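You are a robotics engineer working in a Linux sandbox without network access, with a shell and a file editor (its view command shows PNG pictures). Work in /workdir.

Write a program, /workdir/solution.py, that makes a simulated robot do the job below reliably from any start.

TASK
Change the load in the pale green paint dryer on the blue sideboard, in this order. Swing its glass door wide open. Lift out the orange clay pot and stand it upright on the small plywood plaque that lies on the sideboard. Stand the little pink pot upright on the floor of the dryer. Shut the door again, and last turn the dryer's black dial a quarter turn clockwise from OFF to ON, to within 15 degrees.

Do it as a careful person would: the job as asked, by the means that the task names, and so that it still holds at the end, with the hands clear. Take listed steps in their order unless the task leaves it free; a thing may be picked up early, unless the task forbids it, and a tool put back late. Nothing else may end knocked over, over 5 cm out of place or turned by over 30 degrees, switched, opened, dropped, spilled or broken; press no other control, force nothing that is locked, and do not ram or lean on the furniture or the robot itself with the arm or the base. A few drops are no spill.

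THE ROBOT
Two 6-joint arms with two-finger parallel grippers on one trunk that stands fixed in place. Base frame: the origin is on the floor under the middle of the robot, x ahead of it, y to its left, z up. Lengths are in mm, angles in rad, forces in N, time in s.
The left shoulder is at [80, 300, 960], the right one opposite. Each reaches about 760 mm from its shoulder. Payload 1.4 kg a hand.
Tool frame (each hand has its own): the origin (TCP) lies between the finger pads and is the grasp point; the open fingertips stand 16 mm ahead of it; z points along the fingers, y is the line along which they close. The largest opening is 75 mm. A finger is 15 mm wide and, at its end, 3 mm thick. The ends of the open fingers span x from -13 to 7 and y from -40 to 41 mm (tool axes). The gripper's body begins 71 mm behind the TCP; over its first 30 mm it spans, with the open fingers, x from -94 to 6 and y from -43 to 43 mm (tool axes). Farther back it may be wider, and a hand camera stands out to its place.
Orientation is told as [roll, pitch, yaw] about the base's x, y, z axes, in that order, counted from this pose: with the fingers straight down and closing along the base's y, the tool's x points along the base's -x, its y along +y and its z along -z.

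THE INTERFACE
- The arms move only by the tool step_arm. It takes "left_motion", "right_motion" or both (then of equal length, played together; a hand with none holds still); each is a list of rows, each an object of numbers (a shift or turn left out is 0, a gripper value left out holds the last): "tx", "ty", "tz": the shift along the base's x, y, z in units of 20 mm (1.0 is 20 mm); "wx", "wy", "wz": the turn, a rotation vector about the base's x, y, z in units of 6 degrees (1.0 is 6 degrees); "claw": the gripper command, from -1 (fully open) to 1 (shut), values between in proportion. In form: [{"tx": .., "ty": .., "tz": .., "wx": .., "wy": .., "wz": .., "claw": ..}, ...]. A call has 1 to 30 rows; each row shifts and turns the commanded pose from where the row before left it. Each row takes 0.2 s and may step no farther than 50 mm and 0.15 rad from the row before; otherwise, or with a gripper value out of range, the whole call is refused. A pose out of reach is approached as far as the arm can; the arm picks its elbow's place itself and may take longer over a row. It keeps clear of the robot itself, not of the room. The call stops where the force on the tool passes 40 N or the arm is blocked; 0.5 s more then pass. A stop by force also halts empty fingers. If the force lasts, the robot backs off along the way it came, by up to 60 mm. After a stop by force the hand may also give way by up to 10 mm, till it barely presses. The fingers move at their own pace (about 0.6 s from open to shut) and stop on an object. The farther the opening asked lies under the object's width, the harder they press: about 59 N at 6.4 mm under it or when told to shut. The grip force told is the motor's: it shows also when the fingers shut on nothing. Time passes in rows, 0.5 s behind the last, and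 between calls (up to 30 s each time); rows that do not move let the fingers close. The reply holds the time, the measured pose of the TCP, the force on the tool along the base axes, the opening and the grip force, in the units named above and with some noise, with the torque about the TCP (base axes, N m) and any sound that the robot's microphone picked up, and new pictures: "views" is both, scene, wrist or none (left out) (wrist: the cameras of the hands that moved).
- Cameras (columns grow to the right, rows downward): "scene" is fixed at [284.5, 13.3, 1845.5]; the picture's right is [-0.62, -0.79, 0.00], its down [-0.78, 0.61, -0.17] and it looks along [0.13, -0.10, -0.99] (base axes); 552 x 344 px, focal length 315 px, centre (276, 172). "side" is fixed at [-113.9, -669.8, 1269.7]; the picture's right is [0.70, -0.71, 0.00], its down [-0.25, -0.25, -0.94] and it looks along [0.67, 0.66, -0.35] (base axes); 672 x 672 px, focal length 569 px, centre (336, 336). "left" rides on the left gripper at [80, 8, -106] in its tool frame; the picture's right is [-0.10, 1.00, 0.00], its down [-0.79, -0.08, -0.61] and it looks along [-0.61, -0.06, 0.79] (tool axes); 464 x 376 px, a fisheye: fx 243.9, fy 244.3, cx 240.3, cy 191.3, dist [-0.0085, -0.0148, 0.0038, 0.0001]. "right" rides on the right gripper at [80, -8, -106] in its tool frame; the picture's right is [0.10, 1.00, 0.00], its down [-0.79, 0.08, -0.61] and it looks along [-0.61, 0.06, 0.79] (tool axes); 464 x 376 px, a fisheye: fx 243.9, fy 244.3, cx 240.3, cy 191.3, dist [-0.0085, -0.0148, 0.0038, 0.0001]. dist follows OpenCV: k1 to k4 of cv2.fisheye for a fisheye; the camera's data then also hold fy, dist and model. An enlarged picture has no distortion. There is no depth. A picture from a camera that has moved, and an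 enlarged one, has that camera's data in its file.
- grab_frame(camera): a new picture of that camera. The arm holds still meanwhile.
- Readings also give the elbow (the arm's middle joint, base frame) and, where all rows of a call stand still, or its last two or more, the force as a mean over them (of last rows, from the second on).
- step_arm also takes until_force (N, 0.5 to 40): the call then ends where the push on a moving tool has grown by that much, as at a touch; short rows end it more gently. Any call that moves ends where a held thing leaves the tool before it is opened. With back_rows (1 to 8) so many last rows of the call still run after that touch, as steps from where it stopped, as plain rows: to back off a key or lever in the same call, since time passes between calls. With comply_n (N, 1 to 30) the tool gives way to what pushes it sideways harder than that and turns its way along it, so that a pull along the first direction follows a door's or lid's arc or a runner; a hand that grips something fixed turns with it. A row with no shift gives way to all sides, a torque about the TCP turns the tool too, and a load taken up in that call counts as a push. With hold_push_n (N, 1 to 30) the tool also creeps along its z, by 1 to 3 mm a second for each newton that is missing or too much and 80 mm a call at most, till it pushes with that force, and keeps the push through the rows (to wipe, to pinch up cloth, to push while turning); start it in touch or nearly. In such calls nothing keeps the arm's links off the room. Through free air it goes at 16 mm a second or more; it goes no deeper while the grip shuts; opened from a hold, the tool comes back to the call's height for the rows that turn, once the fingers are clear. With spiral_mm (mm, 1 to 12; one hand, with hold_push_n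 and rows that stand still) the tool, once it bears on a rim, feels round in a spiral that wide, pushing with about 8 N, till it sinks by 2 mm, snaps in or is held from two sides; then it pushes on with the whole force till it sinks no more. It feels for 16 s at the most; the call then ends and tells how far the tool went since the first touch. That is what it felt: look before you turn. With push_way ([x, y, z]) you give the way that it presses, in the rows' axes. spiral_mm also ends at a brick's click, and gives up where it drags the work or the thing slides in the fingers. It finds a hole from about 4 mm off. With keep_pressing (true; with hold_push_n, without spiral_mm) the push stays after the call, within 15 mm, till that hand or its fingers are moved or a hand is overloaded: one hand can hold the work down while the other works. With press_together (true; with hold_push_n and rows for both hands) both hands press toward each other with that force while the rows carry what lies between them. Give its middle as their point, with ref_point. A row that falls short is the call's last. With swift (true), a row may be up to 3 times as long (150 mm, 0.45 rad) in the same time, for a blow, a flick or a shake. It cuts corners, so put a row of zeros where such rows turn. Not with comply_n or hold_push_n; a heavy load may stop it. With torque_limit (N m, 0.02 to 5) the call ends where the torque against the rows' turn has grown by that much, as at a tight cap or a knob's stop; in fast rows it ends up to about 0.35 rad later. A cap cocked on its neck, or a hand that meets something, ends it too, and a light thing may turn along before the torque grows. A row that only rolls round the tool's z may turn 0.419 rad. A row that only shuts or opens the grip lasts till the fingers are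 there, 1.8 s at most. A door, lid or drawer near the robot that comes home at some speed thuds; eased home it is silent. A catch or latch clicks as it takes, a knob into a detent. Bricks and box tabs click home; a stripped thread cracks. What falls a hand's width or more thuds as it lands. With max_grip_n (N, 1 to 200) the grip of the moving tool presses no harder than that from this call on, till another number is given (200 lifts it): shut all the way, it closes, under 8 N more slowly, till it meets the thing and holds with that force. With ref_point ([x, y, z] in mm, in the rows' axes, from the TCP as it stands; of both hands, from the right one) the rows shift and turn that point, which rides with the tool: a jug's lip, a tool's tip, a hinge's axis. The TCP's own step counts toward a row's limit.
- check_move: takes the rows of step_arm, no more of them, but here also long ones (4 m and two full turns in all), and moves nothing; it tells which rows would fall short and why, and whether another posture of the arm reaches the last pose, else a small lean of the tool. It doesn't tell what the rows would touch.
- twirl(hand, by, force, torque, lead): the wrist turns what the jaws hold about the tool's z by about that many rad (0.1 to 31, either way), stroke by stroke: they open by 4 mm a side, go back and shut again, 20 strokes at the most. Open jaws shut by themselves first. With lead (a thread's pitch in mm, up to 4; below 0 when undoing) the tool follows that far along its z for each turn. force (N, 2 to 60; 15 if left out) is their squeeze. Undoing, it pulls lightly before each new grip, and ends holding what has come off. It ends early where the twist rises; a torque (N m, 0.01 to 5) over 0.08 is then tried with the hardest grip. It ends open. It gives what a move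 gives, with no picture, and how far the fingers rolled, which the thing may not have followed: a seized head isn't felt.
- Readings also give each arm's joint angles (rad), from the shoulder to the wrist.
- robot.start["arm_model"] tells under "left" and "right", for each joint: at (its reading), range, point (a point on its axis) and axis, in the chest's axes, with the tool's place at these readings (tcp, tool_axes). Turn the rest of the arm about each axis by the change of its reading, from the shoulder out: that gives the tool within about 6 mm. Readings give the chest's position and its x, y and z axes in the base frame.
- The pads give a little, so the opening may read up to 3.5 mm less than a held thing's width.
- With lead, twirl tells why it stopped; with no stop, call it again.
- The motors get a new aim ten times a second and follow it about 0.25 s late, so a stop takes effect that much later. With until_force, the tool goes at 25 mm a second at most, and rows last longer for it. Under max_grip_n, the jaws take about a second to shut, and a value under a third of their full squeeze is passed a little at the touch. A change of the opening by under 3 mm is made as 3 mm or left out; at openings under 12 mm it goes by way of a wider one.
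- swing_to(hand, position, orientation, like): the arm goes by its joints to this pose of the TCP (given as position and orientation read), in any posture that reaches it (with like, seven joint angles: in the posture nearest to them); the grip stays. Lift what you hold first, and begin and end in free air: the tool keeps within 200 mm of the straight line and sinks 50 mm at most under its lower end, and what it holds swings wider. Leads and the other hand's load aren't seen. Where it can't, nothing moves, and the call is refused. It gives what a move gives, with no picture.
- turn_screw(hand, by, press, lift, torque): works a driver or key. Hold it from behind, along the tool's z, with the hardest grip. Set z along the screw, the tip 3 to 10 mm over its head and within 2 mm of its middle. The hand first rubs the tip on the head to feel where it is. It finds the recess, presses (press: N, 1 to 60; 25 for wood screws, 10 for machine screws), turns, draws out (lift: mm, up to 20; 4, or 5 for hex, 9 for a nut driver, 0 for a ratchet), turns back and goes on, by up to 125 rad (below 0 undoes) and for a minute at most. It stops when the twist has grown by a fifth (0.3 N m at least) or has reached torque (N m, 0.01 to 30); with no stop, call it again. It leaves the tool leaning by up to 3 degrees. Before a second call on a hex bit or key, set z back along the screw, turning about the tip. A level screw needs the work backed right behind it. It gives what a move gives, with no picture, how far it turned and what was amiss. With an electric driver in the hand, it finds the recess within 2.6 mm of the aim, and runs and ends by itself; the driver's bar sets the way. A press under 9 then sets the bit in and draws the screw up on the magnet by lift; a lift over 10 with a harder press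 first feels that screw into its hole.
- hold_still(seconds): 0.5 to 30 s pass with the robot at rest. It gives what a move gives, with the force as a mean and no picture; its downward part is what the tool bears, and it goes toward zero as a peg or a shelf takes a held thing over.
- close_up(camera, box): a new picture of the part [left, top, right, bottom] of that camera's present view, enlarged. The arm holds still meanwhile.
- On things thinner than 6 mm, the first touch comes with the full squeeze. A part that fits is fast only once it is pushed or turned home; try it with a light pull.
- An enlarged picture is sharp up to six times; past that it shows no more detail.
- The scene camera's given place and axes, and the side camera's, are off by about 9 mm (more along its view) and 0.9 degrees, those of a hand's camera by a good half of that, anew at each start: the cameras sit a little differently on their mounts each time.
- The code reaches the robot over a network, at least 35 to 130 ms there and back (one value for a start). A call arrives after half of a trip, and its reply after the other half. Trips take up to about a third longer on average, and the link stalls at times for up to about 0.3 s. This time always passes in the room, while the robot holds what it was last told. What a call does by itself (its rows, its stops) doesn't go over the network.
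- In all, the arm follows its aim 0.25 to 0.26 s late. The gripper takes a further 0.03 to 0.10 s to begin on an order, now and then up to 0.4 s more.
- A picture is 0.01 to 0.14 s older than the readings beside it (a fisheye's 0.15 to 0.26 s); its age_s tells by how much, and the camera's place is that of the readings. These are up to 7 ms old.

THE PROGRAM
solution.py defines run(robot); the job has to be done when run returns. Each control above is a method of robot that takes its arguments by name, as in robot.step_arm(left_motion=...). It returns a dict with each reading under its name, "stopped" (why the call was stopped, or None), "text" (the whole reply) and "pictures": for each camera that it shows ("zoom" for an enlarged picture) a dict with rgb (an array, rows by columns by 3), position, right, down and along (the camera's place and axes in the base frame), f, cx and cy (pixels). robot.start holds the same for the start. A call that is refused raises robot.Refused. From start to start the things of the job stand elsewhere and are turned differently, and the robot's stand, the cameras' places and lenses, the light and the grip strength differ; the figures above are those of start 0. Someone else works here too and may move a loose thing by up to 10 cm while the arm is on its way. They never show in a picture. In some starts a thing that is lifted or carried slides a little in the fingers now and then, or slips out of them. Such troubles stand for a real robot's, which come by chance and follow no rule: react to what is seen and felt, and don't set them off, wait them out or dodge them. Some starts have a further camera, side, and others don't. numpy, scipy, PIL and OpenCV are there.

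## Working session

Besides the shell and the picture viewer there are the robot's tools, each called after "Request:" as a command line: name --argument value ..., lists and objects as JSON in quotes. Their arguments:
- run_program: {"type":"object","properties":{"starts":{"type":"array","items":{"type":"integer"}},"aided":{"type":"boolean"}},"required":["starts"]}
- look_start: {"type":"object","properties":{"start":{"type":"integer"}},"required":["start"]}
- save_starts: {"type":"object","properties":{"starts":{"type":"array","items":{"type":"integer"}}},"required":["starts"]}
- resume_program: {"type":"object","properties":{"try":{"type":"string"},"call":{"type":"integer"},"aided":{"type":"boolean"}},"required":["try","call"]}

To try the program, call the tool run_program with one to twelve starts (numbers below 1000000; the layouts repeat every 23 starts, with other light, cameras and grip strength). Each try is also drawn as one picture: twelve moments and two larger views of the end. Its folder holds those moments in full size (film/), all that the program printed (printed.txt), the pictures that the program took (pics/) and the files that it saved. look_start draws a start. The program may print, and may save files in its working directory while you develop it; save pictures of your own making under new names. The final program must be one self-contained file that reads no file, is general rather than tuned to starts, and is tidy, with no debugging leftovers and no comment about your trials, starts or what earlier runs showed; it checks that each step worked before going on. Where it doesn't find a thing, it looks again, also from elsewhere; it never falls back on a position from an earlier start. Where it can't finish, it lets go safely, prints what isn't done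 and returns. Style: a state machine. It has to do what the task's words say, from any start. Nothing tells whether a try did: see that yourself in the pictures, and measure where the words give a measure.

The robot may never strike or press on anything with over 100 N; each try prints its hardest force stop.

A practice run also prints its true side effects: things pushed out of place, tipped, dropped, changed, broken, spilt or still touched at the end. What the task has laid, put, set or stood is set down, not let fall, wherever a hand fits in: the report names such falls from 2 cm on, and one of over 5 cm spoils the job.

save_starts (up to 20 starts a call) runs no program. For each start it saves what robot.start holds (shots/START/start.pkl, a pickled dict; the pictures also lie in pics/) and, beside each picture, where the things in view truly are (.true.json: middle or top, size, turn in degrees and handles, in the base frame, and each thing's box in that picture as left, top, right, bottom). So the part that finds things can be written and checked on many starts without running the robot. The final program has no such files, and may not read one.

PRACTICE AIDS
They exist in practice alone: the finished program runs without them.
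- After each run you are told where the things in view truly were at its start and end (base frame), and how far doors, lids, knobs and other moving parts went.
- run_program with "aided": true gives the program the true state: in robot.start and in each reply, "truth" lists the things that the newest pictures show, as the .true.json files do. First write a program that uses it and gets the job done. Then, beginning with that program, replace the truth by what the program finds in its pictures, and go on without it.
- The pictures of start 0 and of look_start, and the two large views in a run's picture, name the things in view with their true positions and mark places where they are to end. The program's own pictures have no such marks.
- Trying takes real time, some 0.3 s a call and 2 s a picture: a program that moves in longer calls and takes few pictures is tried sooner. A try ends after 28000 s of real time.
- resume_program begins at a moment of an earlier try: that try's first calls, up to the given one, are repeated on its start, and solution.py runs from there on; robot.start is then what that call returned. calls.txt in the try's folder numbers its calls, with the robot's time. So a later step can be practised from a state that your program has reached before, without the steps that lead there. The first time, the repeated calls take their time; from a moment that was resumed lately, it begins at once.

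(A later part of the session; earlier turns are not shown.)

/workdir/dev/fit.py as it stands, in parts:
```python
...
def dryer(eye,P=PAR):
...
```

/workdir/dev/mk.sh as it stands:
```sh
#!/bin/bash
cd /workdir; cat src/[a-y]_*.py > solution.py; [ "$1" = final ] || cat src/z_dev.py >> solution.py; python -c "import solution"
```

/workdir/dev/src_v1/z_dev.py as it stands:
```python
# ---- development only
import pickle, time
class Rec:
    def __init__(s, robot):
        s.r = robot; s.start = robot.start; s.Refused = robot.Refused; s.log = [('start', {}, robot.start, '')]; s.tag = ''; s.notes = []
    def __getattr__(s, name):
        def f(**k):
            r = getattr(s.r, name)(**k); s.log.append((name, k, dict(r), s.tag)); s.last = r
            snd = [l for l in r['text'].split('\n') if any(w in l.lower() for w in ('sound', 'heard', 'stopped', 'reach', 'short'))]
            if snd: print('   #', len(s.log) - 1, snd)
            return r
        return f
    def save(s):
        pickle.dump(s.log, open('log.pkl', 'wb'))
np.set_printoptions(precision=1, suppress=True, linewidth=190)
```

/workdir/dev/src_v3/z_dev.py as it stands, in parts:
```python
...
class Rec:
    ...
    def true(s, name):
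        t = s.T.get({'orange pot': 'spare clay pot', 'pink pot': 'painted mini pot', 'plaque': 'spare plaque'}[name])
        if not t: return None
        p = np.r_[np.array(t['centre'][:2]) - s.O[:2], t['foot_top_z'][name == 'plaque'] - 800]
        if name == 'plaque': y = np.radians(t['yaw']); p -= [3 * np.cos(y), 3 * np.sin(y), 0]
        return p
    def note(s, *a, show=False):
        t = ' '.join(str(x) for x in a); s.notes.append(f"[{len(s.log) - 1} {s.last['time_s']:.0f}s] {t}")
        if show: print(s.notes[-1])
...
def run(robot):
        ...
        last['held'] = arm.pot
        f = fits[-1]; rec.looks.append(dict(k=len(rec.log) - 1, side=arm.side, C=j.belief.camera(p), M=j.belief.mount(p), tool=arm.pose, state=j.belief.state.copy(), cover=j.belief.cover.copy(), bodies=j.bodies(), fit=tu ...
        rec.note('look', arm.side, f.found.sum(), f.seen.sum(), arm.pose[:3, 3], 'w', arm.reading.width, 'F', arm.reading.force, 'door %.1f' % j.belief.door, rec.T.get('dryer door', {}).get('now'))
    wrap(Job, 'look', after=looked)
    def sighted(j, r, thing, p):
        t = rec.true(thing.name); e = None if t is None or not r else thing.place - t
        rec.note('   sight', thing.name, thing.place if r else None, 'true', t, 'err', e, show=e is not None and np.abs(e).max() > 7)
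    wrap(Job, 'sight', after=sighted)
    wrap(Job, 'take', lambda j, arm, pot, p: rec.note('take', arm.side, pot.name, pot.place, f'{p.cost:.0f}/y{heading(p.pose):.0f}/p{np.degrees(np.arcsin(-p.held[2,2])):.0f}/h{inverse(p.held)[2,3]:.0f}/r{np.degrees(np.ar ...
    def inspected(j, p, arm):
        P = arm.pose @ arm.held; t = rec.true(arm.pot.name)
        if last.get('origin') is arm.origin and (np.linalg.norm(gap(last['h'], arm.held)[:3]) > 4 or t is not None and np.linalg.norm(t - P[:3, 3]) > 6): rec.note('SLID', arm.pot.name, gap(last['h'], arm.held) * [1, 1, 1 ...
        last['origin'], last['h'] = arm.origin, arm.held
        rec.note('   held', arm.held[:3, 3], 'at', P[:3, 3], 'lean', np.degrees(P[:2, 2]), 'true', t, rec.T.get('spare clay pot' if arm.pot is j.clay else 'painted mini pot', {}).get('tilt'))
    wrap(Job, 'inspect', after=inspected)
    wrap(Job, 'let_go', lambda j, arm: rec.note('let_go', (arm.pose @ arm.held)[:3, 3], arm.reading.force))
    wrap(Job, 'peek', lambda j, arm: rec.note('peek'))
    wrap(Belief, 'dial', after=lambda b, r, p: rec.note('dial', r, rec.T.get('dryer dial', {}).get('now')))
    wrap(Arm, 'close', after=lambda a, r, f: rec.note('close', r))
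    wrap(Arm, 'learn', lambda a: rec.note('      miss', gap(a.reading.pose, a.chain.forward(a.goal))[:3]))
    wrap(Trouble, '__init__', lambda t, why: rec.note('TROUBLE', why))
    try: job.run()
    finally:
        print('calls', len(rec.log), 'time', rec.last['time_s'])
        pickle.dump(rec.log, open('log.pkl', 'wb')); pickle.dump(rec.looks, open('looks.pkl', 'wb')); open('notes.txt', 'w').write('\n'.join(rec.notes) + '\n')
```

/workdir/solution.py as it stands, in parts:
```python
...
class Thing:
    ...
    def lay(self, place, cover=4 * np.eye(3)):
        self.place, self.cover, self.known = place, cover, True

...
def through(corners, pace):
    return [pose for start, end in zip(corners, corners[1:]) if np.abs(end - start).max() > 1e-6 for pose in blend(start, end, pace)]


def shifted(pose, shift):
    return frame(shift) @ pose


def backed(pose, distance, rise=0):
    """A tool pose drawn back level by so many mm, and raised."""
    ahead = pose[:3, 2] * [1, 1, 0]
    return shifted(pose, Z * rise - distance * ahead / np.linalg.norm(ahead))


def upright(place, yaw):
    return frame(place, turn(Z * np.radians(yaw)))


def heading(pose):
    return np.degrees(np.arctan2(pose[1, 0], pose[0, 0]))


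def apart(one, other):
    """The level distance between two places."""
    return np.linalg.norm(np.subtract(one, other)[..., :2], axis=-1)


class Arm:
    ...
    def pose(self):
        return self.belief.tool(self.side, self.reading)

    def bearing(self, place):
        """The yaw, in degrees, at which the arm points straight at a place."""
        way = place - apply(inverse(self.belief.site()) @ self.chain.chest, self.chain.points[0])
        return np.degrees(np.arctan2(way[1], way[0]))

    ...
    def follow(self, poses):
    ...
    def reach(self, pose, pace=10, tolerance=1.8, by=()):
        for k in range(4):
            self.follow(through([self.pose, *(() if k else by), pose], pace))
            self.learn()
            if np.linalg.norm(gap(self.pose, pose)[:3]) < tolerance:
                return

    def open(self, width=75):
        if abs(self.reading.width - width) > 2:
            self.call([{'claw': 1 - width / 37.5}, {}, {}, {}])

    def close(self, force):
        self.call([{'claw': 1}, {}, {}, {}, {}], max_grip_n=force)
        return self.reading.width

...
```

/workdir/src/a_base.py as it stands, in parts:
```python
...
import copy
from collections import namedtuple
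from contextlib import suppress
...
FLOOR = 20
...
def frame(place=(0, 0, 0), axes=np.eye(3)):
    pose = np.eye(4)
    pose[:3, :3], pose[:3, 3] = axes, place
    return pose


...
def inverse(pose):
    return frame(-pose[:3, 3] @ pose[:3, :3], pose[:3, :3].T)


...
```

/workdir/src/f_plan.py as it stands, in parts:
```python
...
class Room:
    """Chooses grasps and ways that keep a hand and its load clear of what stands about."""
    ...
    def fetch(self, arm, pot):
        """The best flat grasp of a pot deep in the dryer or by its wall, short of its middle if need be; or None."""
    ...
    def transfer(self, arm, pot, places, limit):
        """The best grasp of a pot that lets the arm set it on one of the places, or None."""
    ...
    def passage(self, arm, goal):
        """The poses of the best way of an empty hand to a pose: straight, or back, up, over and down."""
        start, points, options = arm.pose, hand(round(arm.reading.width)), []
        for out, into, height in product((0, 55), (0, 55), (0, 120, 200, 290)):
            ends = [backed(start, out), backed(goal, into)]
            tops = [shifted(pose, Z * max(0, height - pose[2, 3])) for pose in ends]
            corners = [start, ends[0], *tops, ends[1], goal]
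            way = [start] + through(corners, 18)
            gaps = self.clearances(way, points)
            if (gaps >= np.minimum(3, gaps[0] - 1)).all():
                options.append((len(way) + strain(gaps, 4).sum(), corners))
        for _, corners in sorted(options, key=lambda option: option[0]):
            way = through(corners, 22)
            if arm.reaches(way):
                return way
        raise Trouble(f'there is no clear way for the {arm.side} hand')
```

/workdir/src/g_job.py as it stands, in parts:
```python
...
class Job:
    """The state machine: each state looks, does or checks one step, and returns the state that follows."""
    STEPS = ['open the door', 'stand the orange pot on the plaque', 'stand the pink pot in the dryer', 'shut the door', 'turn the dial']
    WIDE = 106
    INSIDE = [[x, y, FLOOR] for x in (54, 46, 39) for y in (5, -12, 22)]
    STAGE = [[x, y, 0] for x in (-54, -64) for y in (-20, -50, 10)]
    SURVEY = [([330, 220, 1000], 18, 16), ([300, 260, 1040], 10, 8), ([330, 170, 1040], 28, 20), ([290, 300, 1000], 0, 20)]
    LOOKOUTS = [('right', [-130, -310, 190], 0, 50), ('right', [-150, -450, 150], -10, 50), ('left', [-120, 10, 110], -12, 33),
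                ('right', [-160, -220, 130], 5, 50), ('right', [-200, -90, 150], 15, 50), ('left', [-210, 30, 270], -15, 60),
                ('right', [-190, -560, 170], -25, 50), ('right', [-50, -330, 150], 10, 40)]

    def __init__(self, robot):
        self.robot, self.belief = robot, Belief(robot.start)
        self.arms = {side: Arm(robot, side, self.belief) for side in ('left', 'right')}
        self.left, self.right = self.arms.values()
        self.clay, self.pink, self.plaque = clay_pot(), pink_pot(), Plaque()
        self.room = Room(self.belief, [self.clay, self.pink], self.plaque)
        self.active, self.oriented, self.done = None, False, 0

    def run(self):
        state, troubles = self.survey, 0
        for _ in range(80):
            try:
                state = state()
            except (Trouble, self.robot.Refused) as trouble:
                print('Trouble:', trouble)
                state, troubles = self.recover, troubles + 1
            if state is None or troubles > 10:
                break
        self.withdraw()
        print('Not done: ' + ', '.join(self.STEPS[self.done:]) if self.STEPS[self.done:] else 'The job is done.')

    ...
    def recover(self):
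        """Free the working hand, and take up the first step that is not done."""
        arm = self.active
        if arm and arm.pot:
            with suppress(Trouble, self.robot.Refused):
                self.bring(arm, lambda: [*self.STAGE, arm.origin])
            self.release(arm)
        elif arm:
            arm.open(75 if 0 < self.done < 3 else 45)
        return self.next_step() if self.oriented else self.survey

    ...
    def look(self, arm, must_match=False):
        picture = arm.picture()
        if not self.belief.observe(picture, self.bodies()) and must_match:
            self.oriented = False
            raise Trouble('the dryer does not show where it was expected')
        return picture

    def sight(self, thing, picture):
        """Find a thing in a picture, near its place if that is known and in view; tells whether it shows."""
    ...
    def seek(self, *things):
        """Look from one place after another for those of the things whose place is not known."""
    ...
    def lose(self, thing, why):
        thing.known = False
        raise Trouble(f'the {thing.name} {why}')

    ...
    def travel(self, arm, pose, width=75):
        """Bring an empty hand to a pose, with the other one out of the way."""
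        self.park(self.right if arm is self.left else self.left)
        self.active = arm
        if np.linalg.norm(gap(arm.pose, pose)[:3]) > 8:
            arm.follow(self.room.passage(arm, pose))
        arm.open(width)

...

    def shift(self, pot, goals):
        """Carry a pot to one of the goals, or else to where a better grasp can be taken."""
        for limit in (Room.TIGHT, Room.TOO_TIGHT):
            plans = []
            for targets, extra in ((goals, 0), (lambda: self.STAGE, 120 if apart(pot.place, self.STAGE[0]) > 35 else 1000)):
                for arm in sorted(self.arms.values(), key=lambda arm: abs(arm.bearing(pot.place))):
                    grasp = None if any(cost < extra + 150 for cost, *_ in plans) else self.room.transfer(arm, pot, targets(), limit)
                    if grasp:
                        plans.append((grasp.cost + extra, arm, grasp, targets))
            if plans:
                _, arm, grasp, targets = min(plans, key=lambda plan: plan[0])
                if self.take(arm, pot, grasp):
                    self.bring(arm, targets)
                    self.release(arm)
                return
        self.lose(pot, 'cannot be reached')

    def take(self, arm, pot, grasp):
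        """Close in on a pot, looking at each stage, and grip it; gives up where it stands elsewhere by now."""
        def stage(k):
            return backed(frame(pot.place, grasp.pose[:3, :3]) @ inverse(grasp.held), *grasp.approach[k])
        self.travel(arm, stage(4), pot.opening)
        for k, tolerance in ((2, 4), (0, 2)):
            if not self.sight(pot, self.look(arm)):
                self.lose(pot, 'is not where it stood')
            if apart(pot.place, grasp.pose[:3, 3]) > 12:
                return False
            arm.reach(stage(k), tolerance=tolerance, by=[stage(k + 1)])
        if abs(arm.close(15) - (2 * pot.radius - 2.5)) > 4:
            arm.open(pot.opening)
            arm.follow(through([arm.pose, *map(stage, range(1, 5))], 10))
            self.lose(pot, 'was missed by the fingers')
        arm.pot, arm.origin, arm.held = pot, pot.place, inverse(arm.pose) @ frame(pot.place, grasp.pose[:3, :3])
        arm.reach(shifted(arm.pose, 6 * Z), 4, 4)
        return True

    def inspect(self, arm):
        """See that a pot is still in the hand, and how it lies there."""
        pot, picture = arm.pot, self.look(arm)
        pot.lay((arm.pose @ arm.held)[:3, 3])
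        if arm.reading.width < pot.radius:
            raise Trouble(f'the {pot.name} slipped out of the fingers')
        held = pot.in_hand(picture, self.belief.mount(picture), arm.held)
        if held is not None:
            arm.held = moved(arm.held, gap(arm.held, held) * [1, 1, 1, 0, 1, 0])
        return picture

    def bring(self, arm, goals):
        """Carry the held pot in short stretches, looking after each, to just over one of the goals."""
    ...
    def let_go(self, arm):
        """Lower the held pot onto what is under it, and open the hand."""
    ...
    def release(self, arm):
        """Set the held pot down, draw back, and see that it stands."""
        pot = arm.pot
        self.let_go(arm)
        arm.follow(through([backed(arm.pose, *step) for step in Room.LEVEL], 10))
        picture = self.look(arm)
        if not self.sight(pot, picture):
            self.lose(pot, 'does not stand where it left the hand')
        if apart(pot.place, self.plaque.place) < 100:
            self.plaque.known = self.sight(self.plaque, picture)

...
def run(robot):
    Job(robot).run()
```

```bash
cd /workdir; python - <<'EOF'
def sub(f,a,b):
    s=open(f).read(); assert s.count(a)==1,(f,a,s.count(a)); open(f,'w').write(s.replace(a,b))
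f='src/g_job.py'
s=open(f).read()
a=s.index('    def shift(self, pot, goals):'); b=s.index('    def inspect(self, arm):')
s=s[:a]+'''    def shift(self, pot, goals):
        """Carry a pot to one of the goals, or else bring it to where a better grasp can be taken."""
        plan = self.choose(pot, goals, Room.TIGHT)
        if not plan and pot.place[2] > FLOOR - 5 and apart(pot.place, self.SILL) > 15:
            return self.draw(pot)
        arm, grasp, targets = plan or self.choose(pot, goals, Room.TOO_TIGHT) or self.lose(pot, 'cannot be reached')
        if self.take(arm, pot, grasp):
            arm.pot, arm.origin, arm.held = pot, pot.place, inverse(arm.pose) @ frame(pot.place, grasp.pose[:3, :3])
            arm.reach(shifted(arm.pose, 6 * Z), 4, 4)
            self.bring(arm, targets)
            self.release(arm)

    def choose(self, pot, goals, limit):
        """The arm and the grasp that serve best, and their targets: the goals, or the stage in front of the dryer."""
        plans = []
        for targets, extra in [(goals, 0)] + [(lambda: self.STAGE, 120)] * int(apart(pot.place, self.STAGE).min() > 12):
            for arm in sorted(self.arms.values(), key=lambda arm: abs(arm.bearing(pot.place))):
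                grasp = None if any(cost < extra + 150 for cost, *_ in plans) else self.room.transfer(arm, pot, targets(), limit)
                if grasp:
                    plans.append((grasp.cost + extra, arm, grasp, targets))
        return min(plans, key=lambda plan: plan[0])[1:] if plans else None

    def draw(self, pot):
        """Slide a pot from the back or the side of the dryer's floor to its front."""
        plans = [(self.room.fetch(arm, pot), arm) for arm in self.arms.values()]
        grasp, arm = min(plans, key=lambda plan: plan[0].cost if plan[0] else np.inf)
        if not grasp:
            self.lose(pot, 'cannot be reached')
        if self.take(arm, pot, grasp):
            start, goal = arm.pose, upright(self.SILL, heading(grasp.pose)) @ inverse(grasp.held)
            try:
                arm.follow(through([start, backed(start, 15), goal], 5))
                pot.lay(np.r_[(arm.pose @ grasp.held)[:2, 3], FLOOR])
            finally:
                arm.open(min(pot.opening, grasp.opening + 6))
            self.leave(arm, pot, grasp.approach)

    def take(self, arm, pot, grasp):
        """Close in on a pot, looking at each stage, and grip it; gives up where it stands elsewhere by now."""
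        def stage(k):
            return backed(frame(pot.place, grasp.pose[:3, :3]) @ inverse(grasp.held), *grasp.approach[k])
        stages, leeway = ((4, 2, 1, 0), 5) if grasp.approach is Room.DEEP else ((4, 2, 0), 12)
        self.travel(arm, stage(4), grasp.opening)
        for last, k in zip(stages, stages[1:]):
            if not self.sight(pot, self.look(arm)):
                self.lose(pot, 'is not where it stood')
            if apart(pot.place, grasp.pose[:3, 3]) > leeway:
                return False
            arm.reach(stage(k), tolerance=2 + k, by=map(stage, range(last - 1, k, -1)))
        if not grasp.opening - 21 < arm.close(15) < 2 * pot.radius + 1.5:
            arm.open(grasp.opening)
            arm.follow(through([arm.pose, *map(stage, range(1, 5))], 10))
            self.lose(pot, 'was missed by the fingers')
        return True

'''+s[b:]
open(f,'w').write(s)
sub(f,"""        self.let_go(arm)
        arm.follow(through([backed(arm.pose, *step) for step in Room.LEVEL], 10))
        picture""","""        self.let_go(arm)
        self.leave(arm, pot, Room.LEVEL)

    def leave(self, arm, pot, way):
        \"\"\"Draw the open hand back from a pot, and see that it stands.\"\"\"
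        arm.follow(through([backed(arm.pose, *step) for step in way], 10))
        picture""")
sub(f,"""        \"\"\"Set the held pot down, draw back, and see that it stands.\"\"\"
""","")
sub(f,"""    STAGE = [[""","""    SILL = [40, 5, FLOOR]
    STAGE = [[""")
sub(f,"""        state, troubles = self.survey, 0
        for _ in range(80):
            try:
                state = state()
            except (Trouble, self.robot.Refused) as trouble:
                print('Trouble:', trouble)
                state, troubles = self.recover, troubles + 1
            if state is None or troubles > 10:
                break
""","""        state, troubles = self.survey, Counter()
        for _ in range(50):
            try:
                state = state()
            except self.faults as trouble:
                print('Trouble:', trouble)
                state = self.recover
                troubles[str(trouble)] += 1
            if state is None or troubles.total() > 12 or 4 in troubles.values():
                break
""")
sub(f,"        self.active, self.oriented, self.done = None, False, 0\n","        self.active, self.oriented, self.done = None, False, 0\n        self.faults = Trouble, robot.Refused, ValueError\n")
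s=open(f).read(); s=s.replace("suppress(Trouble, self.robot.Refused)","suppress(*self.faults)"); open(f,'w').write(s)
sub('src/a_base.py','from collections import namedtuple','from collections import Counter, namedtuple')
sub('src/f_plan.py','product((0, 55), (0, 55), (0, 120, 200, 290))','product((0, 55, 130), (0, 55), (0, 120, 200, 290))')
sub('src/z_dev.py',"/a{p.approach[1][1]}'","/a{p.approach[1][1]}/s{-inverse(p.held)[0,3]:.0f}'")
sub('src/z_dev.py',"    try: job.run()\n","    if 'harness' in globals(): harness(job, rec)\n    try: job.run()\n")
EOF
cat > dev/deep.py <<'EOF'

def harness(j, rec):
    """Development only: put the clay pot somewhere deep in the dryer before the job goes on."""
    rng = np.random.default_rng(int(abs(rec.start['left_position'][0] * 1000 + rec.start['right_position'][1] * 77 + rec.start['left_contact_force'][0] * 1234)))
    real = j.unload
    def unload():
        j.unload = real
        pot = j.clay; j.seek(pot)
        for _ in range(40):
            goal = np.array([rng.uniform(30, 135), rng.uniform(-55, 65), 20.])
            if not 50 < apart(goal, [50, 0]) < 100: continue
            here = pot.place; pot.place = goal
            plans = [(j.room.fetch(a, pot), a) for a in j.arms.values()]; pot.place = here
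            g, arm = min(plans, key=lambda plan: plan[0].cost if plan[0] else np.inf)
            if g: break
        g0 = g._replace(pose=frame(pot.place, g.pose[:3, :3]))
        if j.take(arm, pot, g0):
            P = g.pose @ inverse(g.held)
            arm.follow(through([arm.pose, backed(P, 15), P], 4)); arm.open(g.opening); pot.lay(goal)
            j.leave(arm, pot, Room.DEEP)
        rec.note('HARNESS', goal, rec.true(pot.name), show=True)
        pot.lay(np.array([50, 0, 20.]))
        return real
    j.unload = unload
    j.load = lambda: None
EOF
dev/mk.sh; cat dev/deep.py >> solution.py; python -c "import solution"
```

```text
(no output)
```

Request:
run_program --starts '[0,1,2,3,5,6]' --aided true

```text
start 0: the program ran to its end; ended at 124 s after 56 calls; force stops 0; side effects: none; picture: runs/018_start0/film.png
truly, at the start (base frame, mm): dryer door middle [632.0, 4.0, 906.0], turned to 0.0 degrees (shut 0.0, open 110.0); spare clay pot middle [690.0, 0.0, 848.0], turned 90.0 degrees; spare plaque middle [584.0, -412.0, 803.0], turned -54.0 degrees; painted mini pot middle [608.0, -244.0, 820.0], turned 17.0 degrees; dryer dial middle [631.0, -130.0, 880.0], turned to 0.0 degrees (shut 0.0, open 90.0)
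truly, at the end (base frame, mm): dryer door middle [530.0, 140.0, 906.0], turned to 104.9 degrees (shut 0.0, open 110.0); spare clay pot middle [580.0, -412.0, 834.0], turned 77.0 degrees; spare plaque middle [584.0, -412.0, 803.0], turned -54.0 degrees; painted mini pot middle [608.0, -244.0, 820.0], turned 17.0 degrees; paint dryer top [710.0, 5.0, 820.0], turned 90.0 degrees; dryer dial middle [631.0, -130.0, 880.0], turned to 0.0 degrees (shut 0.0, open 90.0)
truly, parts that move: dryer door turns from 0 (shut) to 110 (open) degrees: 0 at the start, 0 to 104.9 on the way, 104.9 at the end; dryer dial turns from 0 (shut) to 90 (open) degrees: 0 at the start, 0 to 0 on the way, 0 at the end; lamp start key slides from 0 (shut) to 3 (open) mm: -0 at the start, -0 to -0 on the way, -0 at the end; lamp tray slides from 0 (shut) to 115 (open) mm: 0 at the start, 0 to 0 on the way, 0 at the end; dryer fan turns from 0 (shut) to 360 (open) degrees: 0 at the start, 0 to 0 on the way, 0 at the end; left sideboard door turns from 0 (shut) to 108 (open) degrees: 0 at the start, 0 to 0 on the way, 0 at the end; top sideboard drawer slides from 0 (shut) to 348 (open) mm: 0 at the start, 0 to 0 on the way, 0 at the end; kitchen scale tare button slides from 0 (shut) to 2 (open) mm: -0 at the start, -0 to -0 on the way, -0 at the end
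Trouble: operands could not be broadcast together with shapes (3,) (2,) 
[27 62s] take right orange pot [49.6  0.4 19.8] 262/y1/p27/h28/r0/a4/s0
[43 98s] SLID orange pot [ 1.8 -0.8 -4.9 -0.  -1.5 -0. ] err [0.5 0.1 2.2]
Not done: stand the pink pot in the dryer, shut the door, turn the dial
calls 57 time 124.4

start 1: the program ran to its end; ended at 123 s after 55 calls; force stops 0; side effects: none; picture: runs/018_start1/film.png
truly, at the start (base frame, mm): dryer door middle [582.0, 104.0, 906.0], turned to 0.0 degrees (shut 0.0, open 110.0); spare clay pot middle [640.0, 100.0, 848.0], turned 90.0 degrees; spare plaque middle [549.0, -364.0, 803.0], turned 60.0 degrees; painted mini pot middle [583.0, -175.0, 820.0], turned -158.0 degrees; paint dryer top [660.0, 105.0, 820.0], turned 90.0 degrees; dryer dial middle [581.0, -30.0, 880.0], turned to 0.0 degrees (shut 0.0, open 90.0)
truly, at the end (base frame, mm): dryer door middle [480.0, 239.0, 906.0], turned to 104.3 degrees (shut 0.0, open 110.0); spare clay pot middle [547.0, -367.0, 834.0], turned 71.0 degrees; spare plaque middle [549.0, -364.0, 803.0], turned 60.0 degrees; painted mini pot middle [583.0, -175.0, 820.0], turned -158.0 degrees; paint dryer top [660.0, 105.0, 820.0], turned 90.0 degrees; dryer dial middle [581.0, -30.0, 880.0], turned to 0.0 degrees (shut 0.0, open 90.0); lamp start key middle [680.0, -380.0, 902.0], slid to -0.0 (shut 0.0, open 3.0); lamp tray middle [677.0, -330.0, 821.0], slid to 0.0 (shut 0.0, open 115.0)
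truly, parts that move: dryer door turns from 0 (shut) to 110 (open) degrees: 0 at the start, 0 to 104.3 on the way, 104.3 at the end; dryer dial turns from 0 (shut) to 90 (open) degrees: 0 at the start, 0 to 0 on the way, 0 at the end; lamp start key slides from 0 (shut) to 3 (open) mm: -0 at the start, -0 to -0 on the way, -0 at the end; lamp tray slides from 0 (shut) to 115 (open) mm: 0 at the start, 0 to 0 on the way, 0 at the end; dryer fan turns from 0 (shut) to 360 (open) degrees: 0 at the start, 0 to 0 on the way, -0 at the end; left sideboard door turns from 0 (shut) to 108 (open) degrees: 0 at the start, 0 to 0 on the way, 0 at the end; top sideboard drawer slides from 0 (shut) to 348 (open) mm: 0 at the start, 0 to 0 on the way, 0 at the end; kitchen scale tare button slides from 0 (shut) to 2 (open) mm: -0 at the start, -0 to -0 on the way, -0 at the end
Trouble: operands could not be broadcast together with shapes (3,) (2,) 
[25 58s] take right orange pot [50.4 -0.  20. ] 286/y10/p27/h28/r0/a4/s0
[40 94s] SLID orange pot [ 0.3 -0.2 -4.9  0.  -0.6 -0. ] err [-1.6  0.7  2.7]
Not done: stand the pink pot in the dryer, shut the door, turn the dial
calls 56 time 122.5

start 2: the program ran to its end; ended at 150 s after 72 calls; force stops 0; side effects: none; picture: runs/018_start2/film.png
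truly, at the start (base frame, mm): dryer door middle [632.0, 104.0, 906.0], turned to 0.0 degrees (shut 0.0, open 110.0); spare clay pot middle [690.0, 100.0, 848.0], turned 90.0 degrees; spare plaque middle [592.0, -402.0, 803.0], turned 117.0 degrees; painted mini pot middle [715.0, -142.0, 820.0], turned -127.0 degrees; paint dryer top [710.0, 105.0, 820.0], turned 90.0 degrees; dryer dial middle [631.0, -30.0, 880.0], turned to 0.0 degrees (shut 0.0, open 90.0); lamp tray middle [727.0, -330.0, 821.0], slid to 0.0 (shut 0.0, open 115.0); lamp start key middle [730.0, -380.0, 902.0], slid to -0.0 (shut 0.0, open 3.0); UV resin lamp middle [760.0, -330.0, 850.0], turned -90.0 degrees; kitchen scale tare button middle [584.0, -675.0, 819.0], slid to -0.0 (shut 0.0, open 2.0); top sideboard drawer middle [698.0, -450.0, 628.0], slid to 0.0 (shut 0.0, open 348.0); kitchen scale middle [670.0, -620.0, 809.0], turned -90.0 degrees
truly, at the end (base frame, mm): dryer door middle [530.0, 238.0, 906.0], turned to 103.8 degrees (shut 0.0, open 110.0); spare clay pot middle [592.0, -405.0, 834.0], turned 21.0 degrees; spare plaque middle [592.0, -402.0, 803.0], turned 117.0 degrees; painted mini pot middle [715.0, -142.0, 820.0], turned -127.0 degrees; paint dryer top [710.0, 105.0, 820.0], turned 90.0 degrees; dryer dial middle [631.0, -30.0, 880.0], turned to 0.0 degrees (shut 0.0, open 90.0)
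truly, parts that move: dryer door turns from 0 (shut) to 110 (open) degrees: 0 at the start, 0 to 103.8 on the way, 103.8 at the end; dryer dial turns from 0 (shut) to 90 (open) degrees: 0 at the start, 0 to 0 on the way, 0 at the end; lamp tray slides from 0 (shut) to 115 (open) mm: 0 at the start, 0 to 0 on the way, 0 at the end; lamp start key slides from 0 (shut) to 3 (open) mm: -0 at the start, -0 to -0 on the way, -0 at the end; kitchen scale tare button slides from 0 (shut) to 2 (open) mm: -0 at the start, -0 to -0 on the way, -0 at the end; top sideboard drawer slides from 0 (shut) to 348 (open) mm: 0 at the start, 0 to 0 on the way, 0 at the end; dryer fan turns from 0 (shut) to 360 (open) degrees: 0 at the start, 0 to 0 on the way, -0 at the end; left sideboard door turns from 0 (shut) to 108 (open) degrees: 0 at the start, 0 to 0 on the way, 0 at the end
Trouble: operands could not be broadcast together with shapes (3,) (2,) 
[24 57s] take left orange pot [48.   0.4 20.4] 219/y2/p27/h28/r0/a4/s0
[45 90s] take right orange pot [-57.3 -19.8   0.2] 12/y31/p37/h29/r0/a4/s0
Not done: stand the pink pot in the dryer, shut the door, turn the dial
calls 73 time 150.4

start 3: the program ran to its end; ended at 157 s after 71 calls; force stops 0; side effects: none; picture: runs/018_start3/film.png
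truly, at the start (base frame, mm): dryer door middle [632.0, 4.0, 906.0], turned to 0.0 degrees (shut 0.0, open 110.0); spare clay pot middle [690.0, 0.0, 848.0], turned 90.0 degrees; spare plaque middle [584.0, -489.0, 803.0], turned 13.0 degrees; painted mini pot middle [628.0, -282.0, 820.0], turned 143.0 degrees; dryer dial middle [631.0, -130.0, 880.0], turned to 0.0 degrees (shut 0.0, open 90.0)
truly, at the end (base frame, mm): dryer door middle [526.0, 139.0, 906.0], turned to 106.6 degrees (shut 0.0, open 110.0); spare clay pot middle [581.0, -488.0, 834.0], turned 70.0 degrees; spare plaque middle [584.0, -489.0, 803.0], turned 13.0 degrees; painted mini pot middle [628.0, -282.0, 820.0], turned 143.0 degrees; paint dryer top [707.0, 4.0, 820.0], turned 91.0 degrees; dryer dial middle [631.0, -132.0, 880.0], turned to 0.0 degrees (shut 0.0, open 90.0)
truly, parts that move: dryer door turns from 0 (shut) to 110 (open) degrees: 0 at the start, 0 to 106.6 on the way, 106.6 at the end; dryer dial turns from 0 (shut) to 90 (open) degrees: 0 at the start, 0 to 0 on the way, 0 at the end; lamp start key slides from 0 (shut) to 3 (open) mm: -0 at the start, -0 to -0 on the way, -0 at the end; lamp tray slides from 0 (shut) to 115 (open) mm: 0 at the start, 0 to 0 on the way, 0 at the end; dryer fan turns from 0 (shut) to 360 (open) degrees: 0 at the start, -0.1 to 0 on the way, -0.1 at the end; left sideboard door turns from 0 (shut) to 108 (open) degrees: 0 at the start, 0 to 0 on the way, 0 at the end; top sideboard drawer slides from 0 (shut) to 348 (open) mm: 0 at the start, 0 to 0 on the way, 0 at the end; kitchen scale tare button slides from 0 (shut) to 2 (open) mm: -0 at the start, -0 to -0 on the way, -0 at the end
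[24 60s]    sight orange pot [37.  -0.3 22.1] true [47. -1. 20.] err [-10.    0.7   2.1]
Trouble: operands could not be broadcast together with shapes (3,) (2,) 
[24 60s] take right orange pot [37.  -0.3 22.1] 61/y0/p30/h28/r0/a4/s-0
[27 72s] MOVED orange pot [47. -1. 20.] [107. -22.  20.] hand [-35.   -5.6 104.3]
[27 72s] take right orange pot [109.6 -21.8  20. ] 1653/y1/p20/h43/r0/a0/s19
[42 102s] MOVED orange pot [107. -22.  20.] [37. -2. 20.] hand [-97.4  -3.5 104.7]
[42 102s] take right orange pot [40.1  0.4 19.5] 78/y0/p30/h28/r0/a4/s-0
Not done: stand the pink pot in the dryer, shut the door, turn the dial
calls 72 time 157.4

start 5: the program ran to its end; ended at 143 s after 65 calls; force stops 0; side effects: none; picture: runs/018_start5/film.png
truly, at the start (base frame, mm): dryer door middle [632.0, 54.0, 906.0], turned to 0.0 degrees (shut 0.0, open 110.0); spare clay pot middle [690.0, 50.0, 848.0], turned 90.0 degrees; spare plaque middle [608.0, -329.0, 803.0], turned 101.0 degrees; painted mini pot middle [731.0, -181.0, 820.0], turned -154.0 degrees; paint dryer top [710.0, 55.0, 820.0], turned 90.0 degrees; dryer dial middle [631.0, -80.0, 880.0], turned to 0.0 degrees (shut 0.0, open 90.0)
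truly, at the end (base frame, mm): dryer door middle [531.0, 191.0, 906.0], turned to 105.3 degrees (shut 0.0, open 110.0); spare clay pot middle [607.0, -331.0, 834.0], turned 41.0 degrees; spare plaque middle [608.0, -329.0, 803.0], turned 101.0 degrees; painted mini pot middle [731.0, -181.0, 820.0], turned -154.0 degrees; paint dryer top [710.0, 55.0, 820.0], turned 90.0 degrees; dryer dial middle [631.0, -80.0, 880.0], turned to 0.0 degrees (shut 0.0, open 90.0)
truly, parts that move: dryer door turns from 0 (shut) to 110 (open) degrees: 0 at the start, 0 to 105.3 on the way, 105.3 at the end; dryer dial turns from 0 (shut) to 90 (open) degrees: 0 at the start, 0 to 0 on the way, 0 at the end; lamp start key slides from 0 (shut) to 3 (open) mm: -0 at the start, -0 to -0 on the way, -0 at the end; lamp tray slides from 0 (shut) to 115 (open) mm: 0 at the start, 0 to 0 on the way, 0 at the end; dryer fan turns from 0 (shut) to 360 (open) degrees: 0 at the start, 0 to 0 on the way, -0 at the end; left sideboard door turns from 0 (shut) to 108 (open) degrees: 0 at the start, 0 to 0 on the way, 0 at the end; top sideboard drawer slides from 0 (shut) to 348 (open) mm: 0 at the start, 0 to 0 on the way, 0 at the end; kitchen scale tare button slides from 0 (shut) to 2 (open) mm: -0 at the start, -0 to -0 on the way, -0 at the end
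Trouble: operands could not be broadcast together with shapes (3,) (2,) 
[24 59s] take left orange pot [52.9 -0.1 18.8] 370/y-2/p27/h28/r0/a4/s0
[43 91s] take right orange pot [-55.  -18.6  -0.1] 12/y28/p37/h29/r0/a4/s0
Not done: stand the pink pot in the dryer, shut the door, turn the dial
calls 66 time 143.4

start 6: the program ran to its end; ended at 152 s after 69 calls; force stops 0; side effects: none; picture: runs/018_start6/film.png
truly, at the start (base frame, mm): dryer door middle [632.0, 54.0, 906.0], turned to 0.0 degrees (shut 0.0, open 110.0); spare clay pot middle [690.0, 50.0, 848.0], turned 90.0 degrees; spare plaque middle [617.0, -381.0, 803.0], turned -38.0 degrees; painted mini pot middle [675.0, -198.0, 820.0], turned 9.0 degrees; paint dryer top [710.0, 55.0, 820.0], turned 90.0 degrees; dryer dial middle [631.0, -80.0, 880.0], turned to 0.0 degrees (shut 0.0, open 90.0)
truly, at the end (base frame, mm): dryer door middle [530.0, 190.0, 906.0], turned to 104.7 degrees (shut 0.0, open 110.0); spare clay pot middle [614.0, -378.0, 834.0], turned 30.0 degrees; spare plaque middle [617.0, -381.0, 803.0], turned -38.0 degrees; painted mini pot middle [675.0, -198.0, 820.0], turned 9.0 degrees; paint dryer top [710.0, 55.0, 820.0], turned 90.0 degrees; dryer dial middle [631.0, -80.0, 880.0], turned to 0.0 degrees (shut 0.0, open 90.0)
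truly, parts that move: dryer door turns from 0 (shut) to 110 (open) degrees: 0 at the start, 0 to 104.7 on the way, 104.7 at the end; dryer dial turns from 0 (shut) to 90 (open) degrees: 0 at the start, 0 to 0 on the way, 0 at the end; lamp start key slides from 0 (shut) to 3 (open) mm: -0 at the start, -0 to -0 on the way, -0 at the end; lamp tray slides from 0 (shut) to 115 (open) mm: 0 at the start, 0 to 0 on the way, 0 at the end; dryer fan turns from 0 (shut) to 360 (open) degrees: 0 at the start, 0 to 0 on the way, 0 at the end; left sideboard door turns from 0 (shut) to 108 (open) degrees: 0 at the start, 0 to 0 on the way, 0 at the end; top sideboard drawer slides from 0 (shut) to 348 (open) mm: 0 at the start, 0 to 0 on the way, 0 at the end; dial turns from 0 (shut) to 355 (open) degrees: 0 at the start, 0 to 0 on the way, 0 at the end
Trouble: operands could not be broadcast together with shapes (3,) (2,) 
[24 60s] take left orange pot [51.  -0.1 19.7] 271/y-2/p27/h28/r0/a4/s0
[45 94s] take right orange pot [-56.1 -23.    0.1] 11/y32/p37/h29/r0/a4/s0
Not done: stand the pink pot in the dryer, shut the door, turn the dial
calls 70 time 151.5
```

```bash
cd /workdir; sed -i 's/apart(goal, \[50, 0\])/apart(goal, [50, 0, 0])/' dev/deep.py; dev/mk.sh; cat dev/deep.py >> solution.py; python -c "import solution"; sed -n 1,200p runs/018_start3/notes.txt | grep -v miss | sed -n 12,60p | cut -c1-200
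```

```text
[24 60s]    sight orange pot [37.  -0.3 22.1] true [47. -1. 20.] err [-10.    0.7   2.1]
[24 60s] == recover
[24 60s] == unload
[24 60s] take right orange pot [37.  -0.3 22.1] 61/y0/p30/h28/r0/a4/s-0
[27 72s] MOVED orange pot [47. -1. 20.] [107. -22.  20.] hand [-35.   -5.6 104.3]
[27 72s] look right 153 197 [-35.   -5.6 104.3] w 74.9 F [-5.  -4.1  0.1] door 105.7 106.6
[27 72s]    sight orange pot [109.6 -21.8  20. ] true [107. -22.  20.] err [2.6 0.2 0. ]
[27 72s] == unload
[27 72s] take right orange pot [109.6 -21.8  20. ] 1653/y1/p20/h43/r0/a0/s19
[30 79s] look right 156 204 [-30.5 -21.4 103.7] w 71.8 F [ 4.4  2.8 -0.7] door 105.7 106.6
[30 79s]    sight orange pot [112.2 -22.   19.3] true [107. -22.  20.] err [ 5.2 -0.  -0.7]
[32 83s] look right 70 121 [ 39.7 -24.8  66. ] w 71.8 F [-6.  -3.2  0.3] door 105.7 106.6
[32 83s]    sight orange pot [112.5 -22.1  19.2] true [107. -22.  20.] err [ 5.5 -0.1 -0.8]
[34 85s] look right 46 65 [ 67.4 -21.   62.7] w 71.8 F [-8.  -3.4  0.6] door 105.7 106.6
[34 85s]    sight orange pot [111.  -22.   19.4] true [107. -22.  20.] err [ 4.   0.  -0.6]
[38 91s] close 62.3
[42 102s] MOVED orange pot [107. -22.  20.] [37. -2. 20.] hand [-97.4  -3.5 104.7]
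[42 102s] look right 240 277 [-97.4  -3.5 104.7] w 74.5 F [ 4.   2.2 -1.8] door 105.7 106.6
[42 102s]    sight orange pot [40.1  0.4 19.5] true [37. -2. 20.] err [ 3.1  2.4 -0.5]
[42 102s] == unload
[42 102s] take right orange pot [40.1  0.4 19.5] 78/y0/p30/h28/r0/a4/s-0
[44 105s] look right 170 201 [-39.4   0.4 106.2] w 74.5 F [-5.2 -3.8 -0.3] door 105.7 106.6
[44 105s]    sight orange pot [40.4 -0.1 19.6] true [37. -2. 20.] err [ 3.4  1.9 -0.4]
[47 109s] look right 105 142 [-3.7 -2.2 59.8] w 74.5 F [-6.5 -3.7  1.3] door 105.7 106.6
[47 109s]    sight orange pot [40.7 -0.2 19.5] true [37. -2. 20.] err [ 3.7  1.8 -0.5]
[50 115s] close 63.8
[52 117s] look right 70 94 [38.3 -0.9 48.9] w 63.8 F [-2.3 -0.9 -2. ] door 105.7 106.6
[52 117s]    held [21.3  0.5 14.6] at [39.9 -0.6 23.1] lean [-1.1  0.4] true [36. -1. 23.] 1
[54 122s] look right 124 138 [-83.4 -38.2  37.3] w 63.8 F [ 3.9  2.7 -2.6] door 105.7 106.6
[54 122s]    held [22.9  0.7 13.3] at [-84.6 -37.7  10.8] lean [3.4 0.3] true [-85. -40.   9.] 2
[56 127s] look right 125 163 [ -79.7 -178.5   40.4] w 63.8 F [ 3.3  1.7 -1.3] door 105.6 106.6
[56 127s]    held [23.9  0.6 12.5] at [ -80.4 -178.    13.5] lean [ 2.5 -0.2] true [ -82. -181.   13.] 1
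[56 127s]    sight pink pot [ -10.8 -279.5    0.4] true [ -12. -282.    0.] err [1.2 2.5 0.4]
[58 132s] look right 88 127 [ -74.7 -333.7   34.1] w 63.8 F [-2.9  1.2  0. ] door 105.7 106.6
[58 132s]    held [23.8  0.8 12.3] at [ -74.5 -332.9    7.3] lean [ 0.4 -0.3] true [ -76. -335.    5.] 3
[58 132s]    sight pink pot [ -10.2 -280.3    0.8] true [ -12. -282.    0.] err [1.8 1.7 0.8]
[58 132s]    sight plaque None true [ -58.9 -489.7    6. ] err None
[60 137s] look right 80 95 [ -69.1 -427.6   39.5] w 63.8 F [-2.9  1.6  0.6] door 105.6 106.6
[60 137s]    held [23.9  0.5 13.1] at [ -68.6 -427.1   12.2] lean [ 0.4 -0.6] true [ -70. -428.   10.] 3
[60 137s]    sight pink pot [  -9.9 -280.4    0.8] true [ -12. -282.    0.] err [2.1 1.6 0.8]
[60 137s]    sight plaque None true [ -58.9 -489.7    6. ] err None
[60 137s] peek
[62 139s] look right 77 99 [ -71.5 -427.8   55.6] w 63.8 F [-0.5  0.4 -3. ] door 105.6 106.6
[62 139s]    held [23.9  0.5 13.1] at [ -71.1 -427.4   28.3] lean [ 0.7 -0.5] true [ -72. -429.   27.] 2
[62 139s]    sight plaque [ -59.6 -487.4    7.6] true [ -58.9 -489.7    6. ] err [-0.6  2.3  1.6]
[64 143s] look right 49 87 [ -62.3 -486.5   44.4] w 63.8 F [-3.9  1.4  1.1] door 105.6 106.6
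[64 143s]    held [24.   0.8 12.4] at [ -61.9 -485.9   17.4] lean [0.2 0. ] true [ -62. -487.   14.] 3
[64 143s]    sight plaque None true [ -58.9 -489.7    6. ] err None
[64 143s] let_go [ -61.9 -485.9   17.4] [-3.9  1.4  1.1]
```

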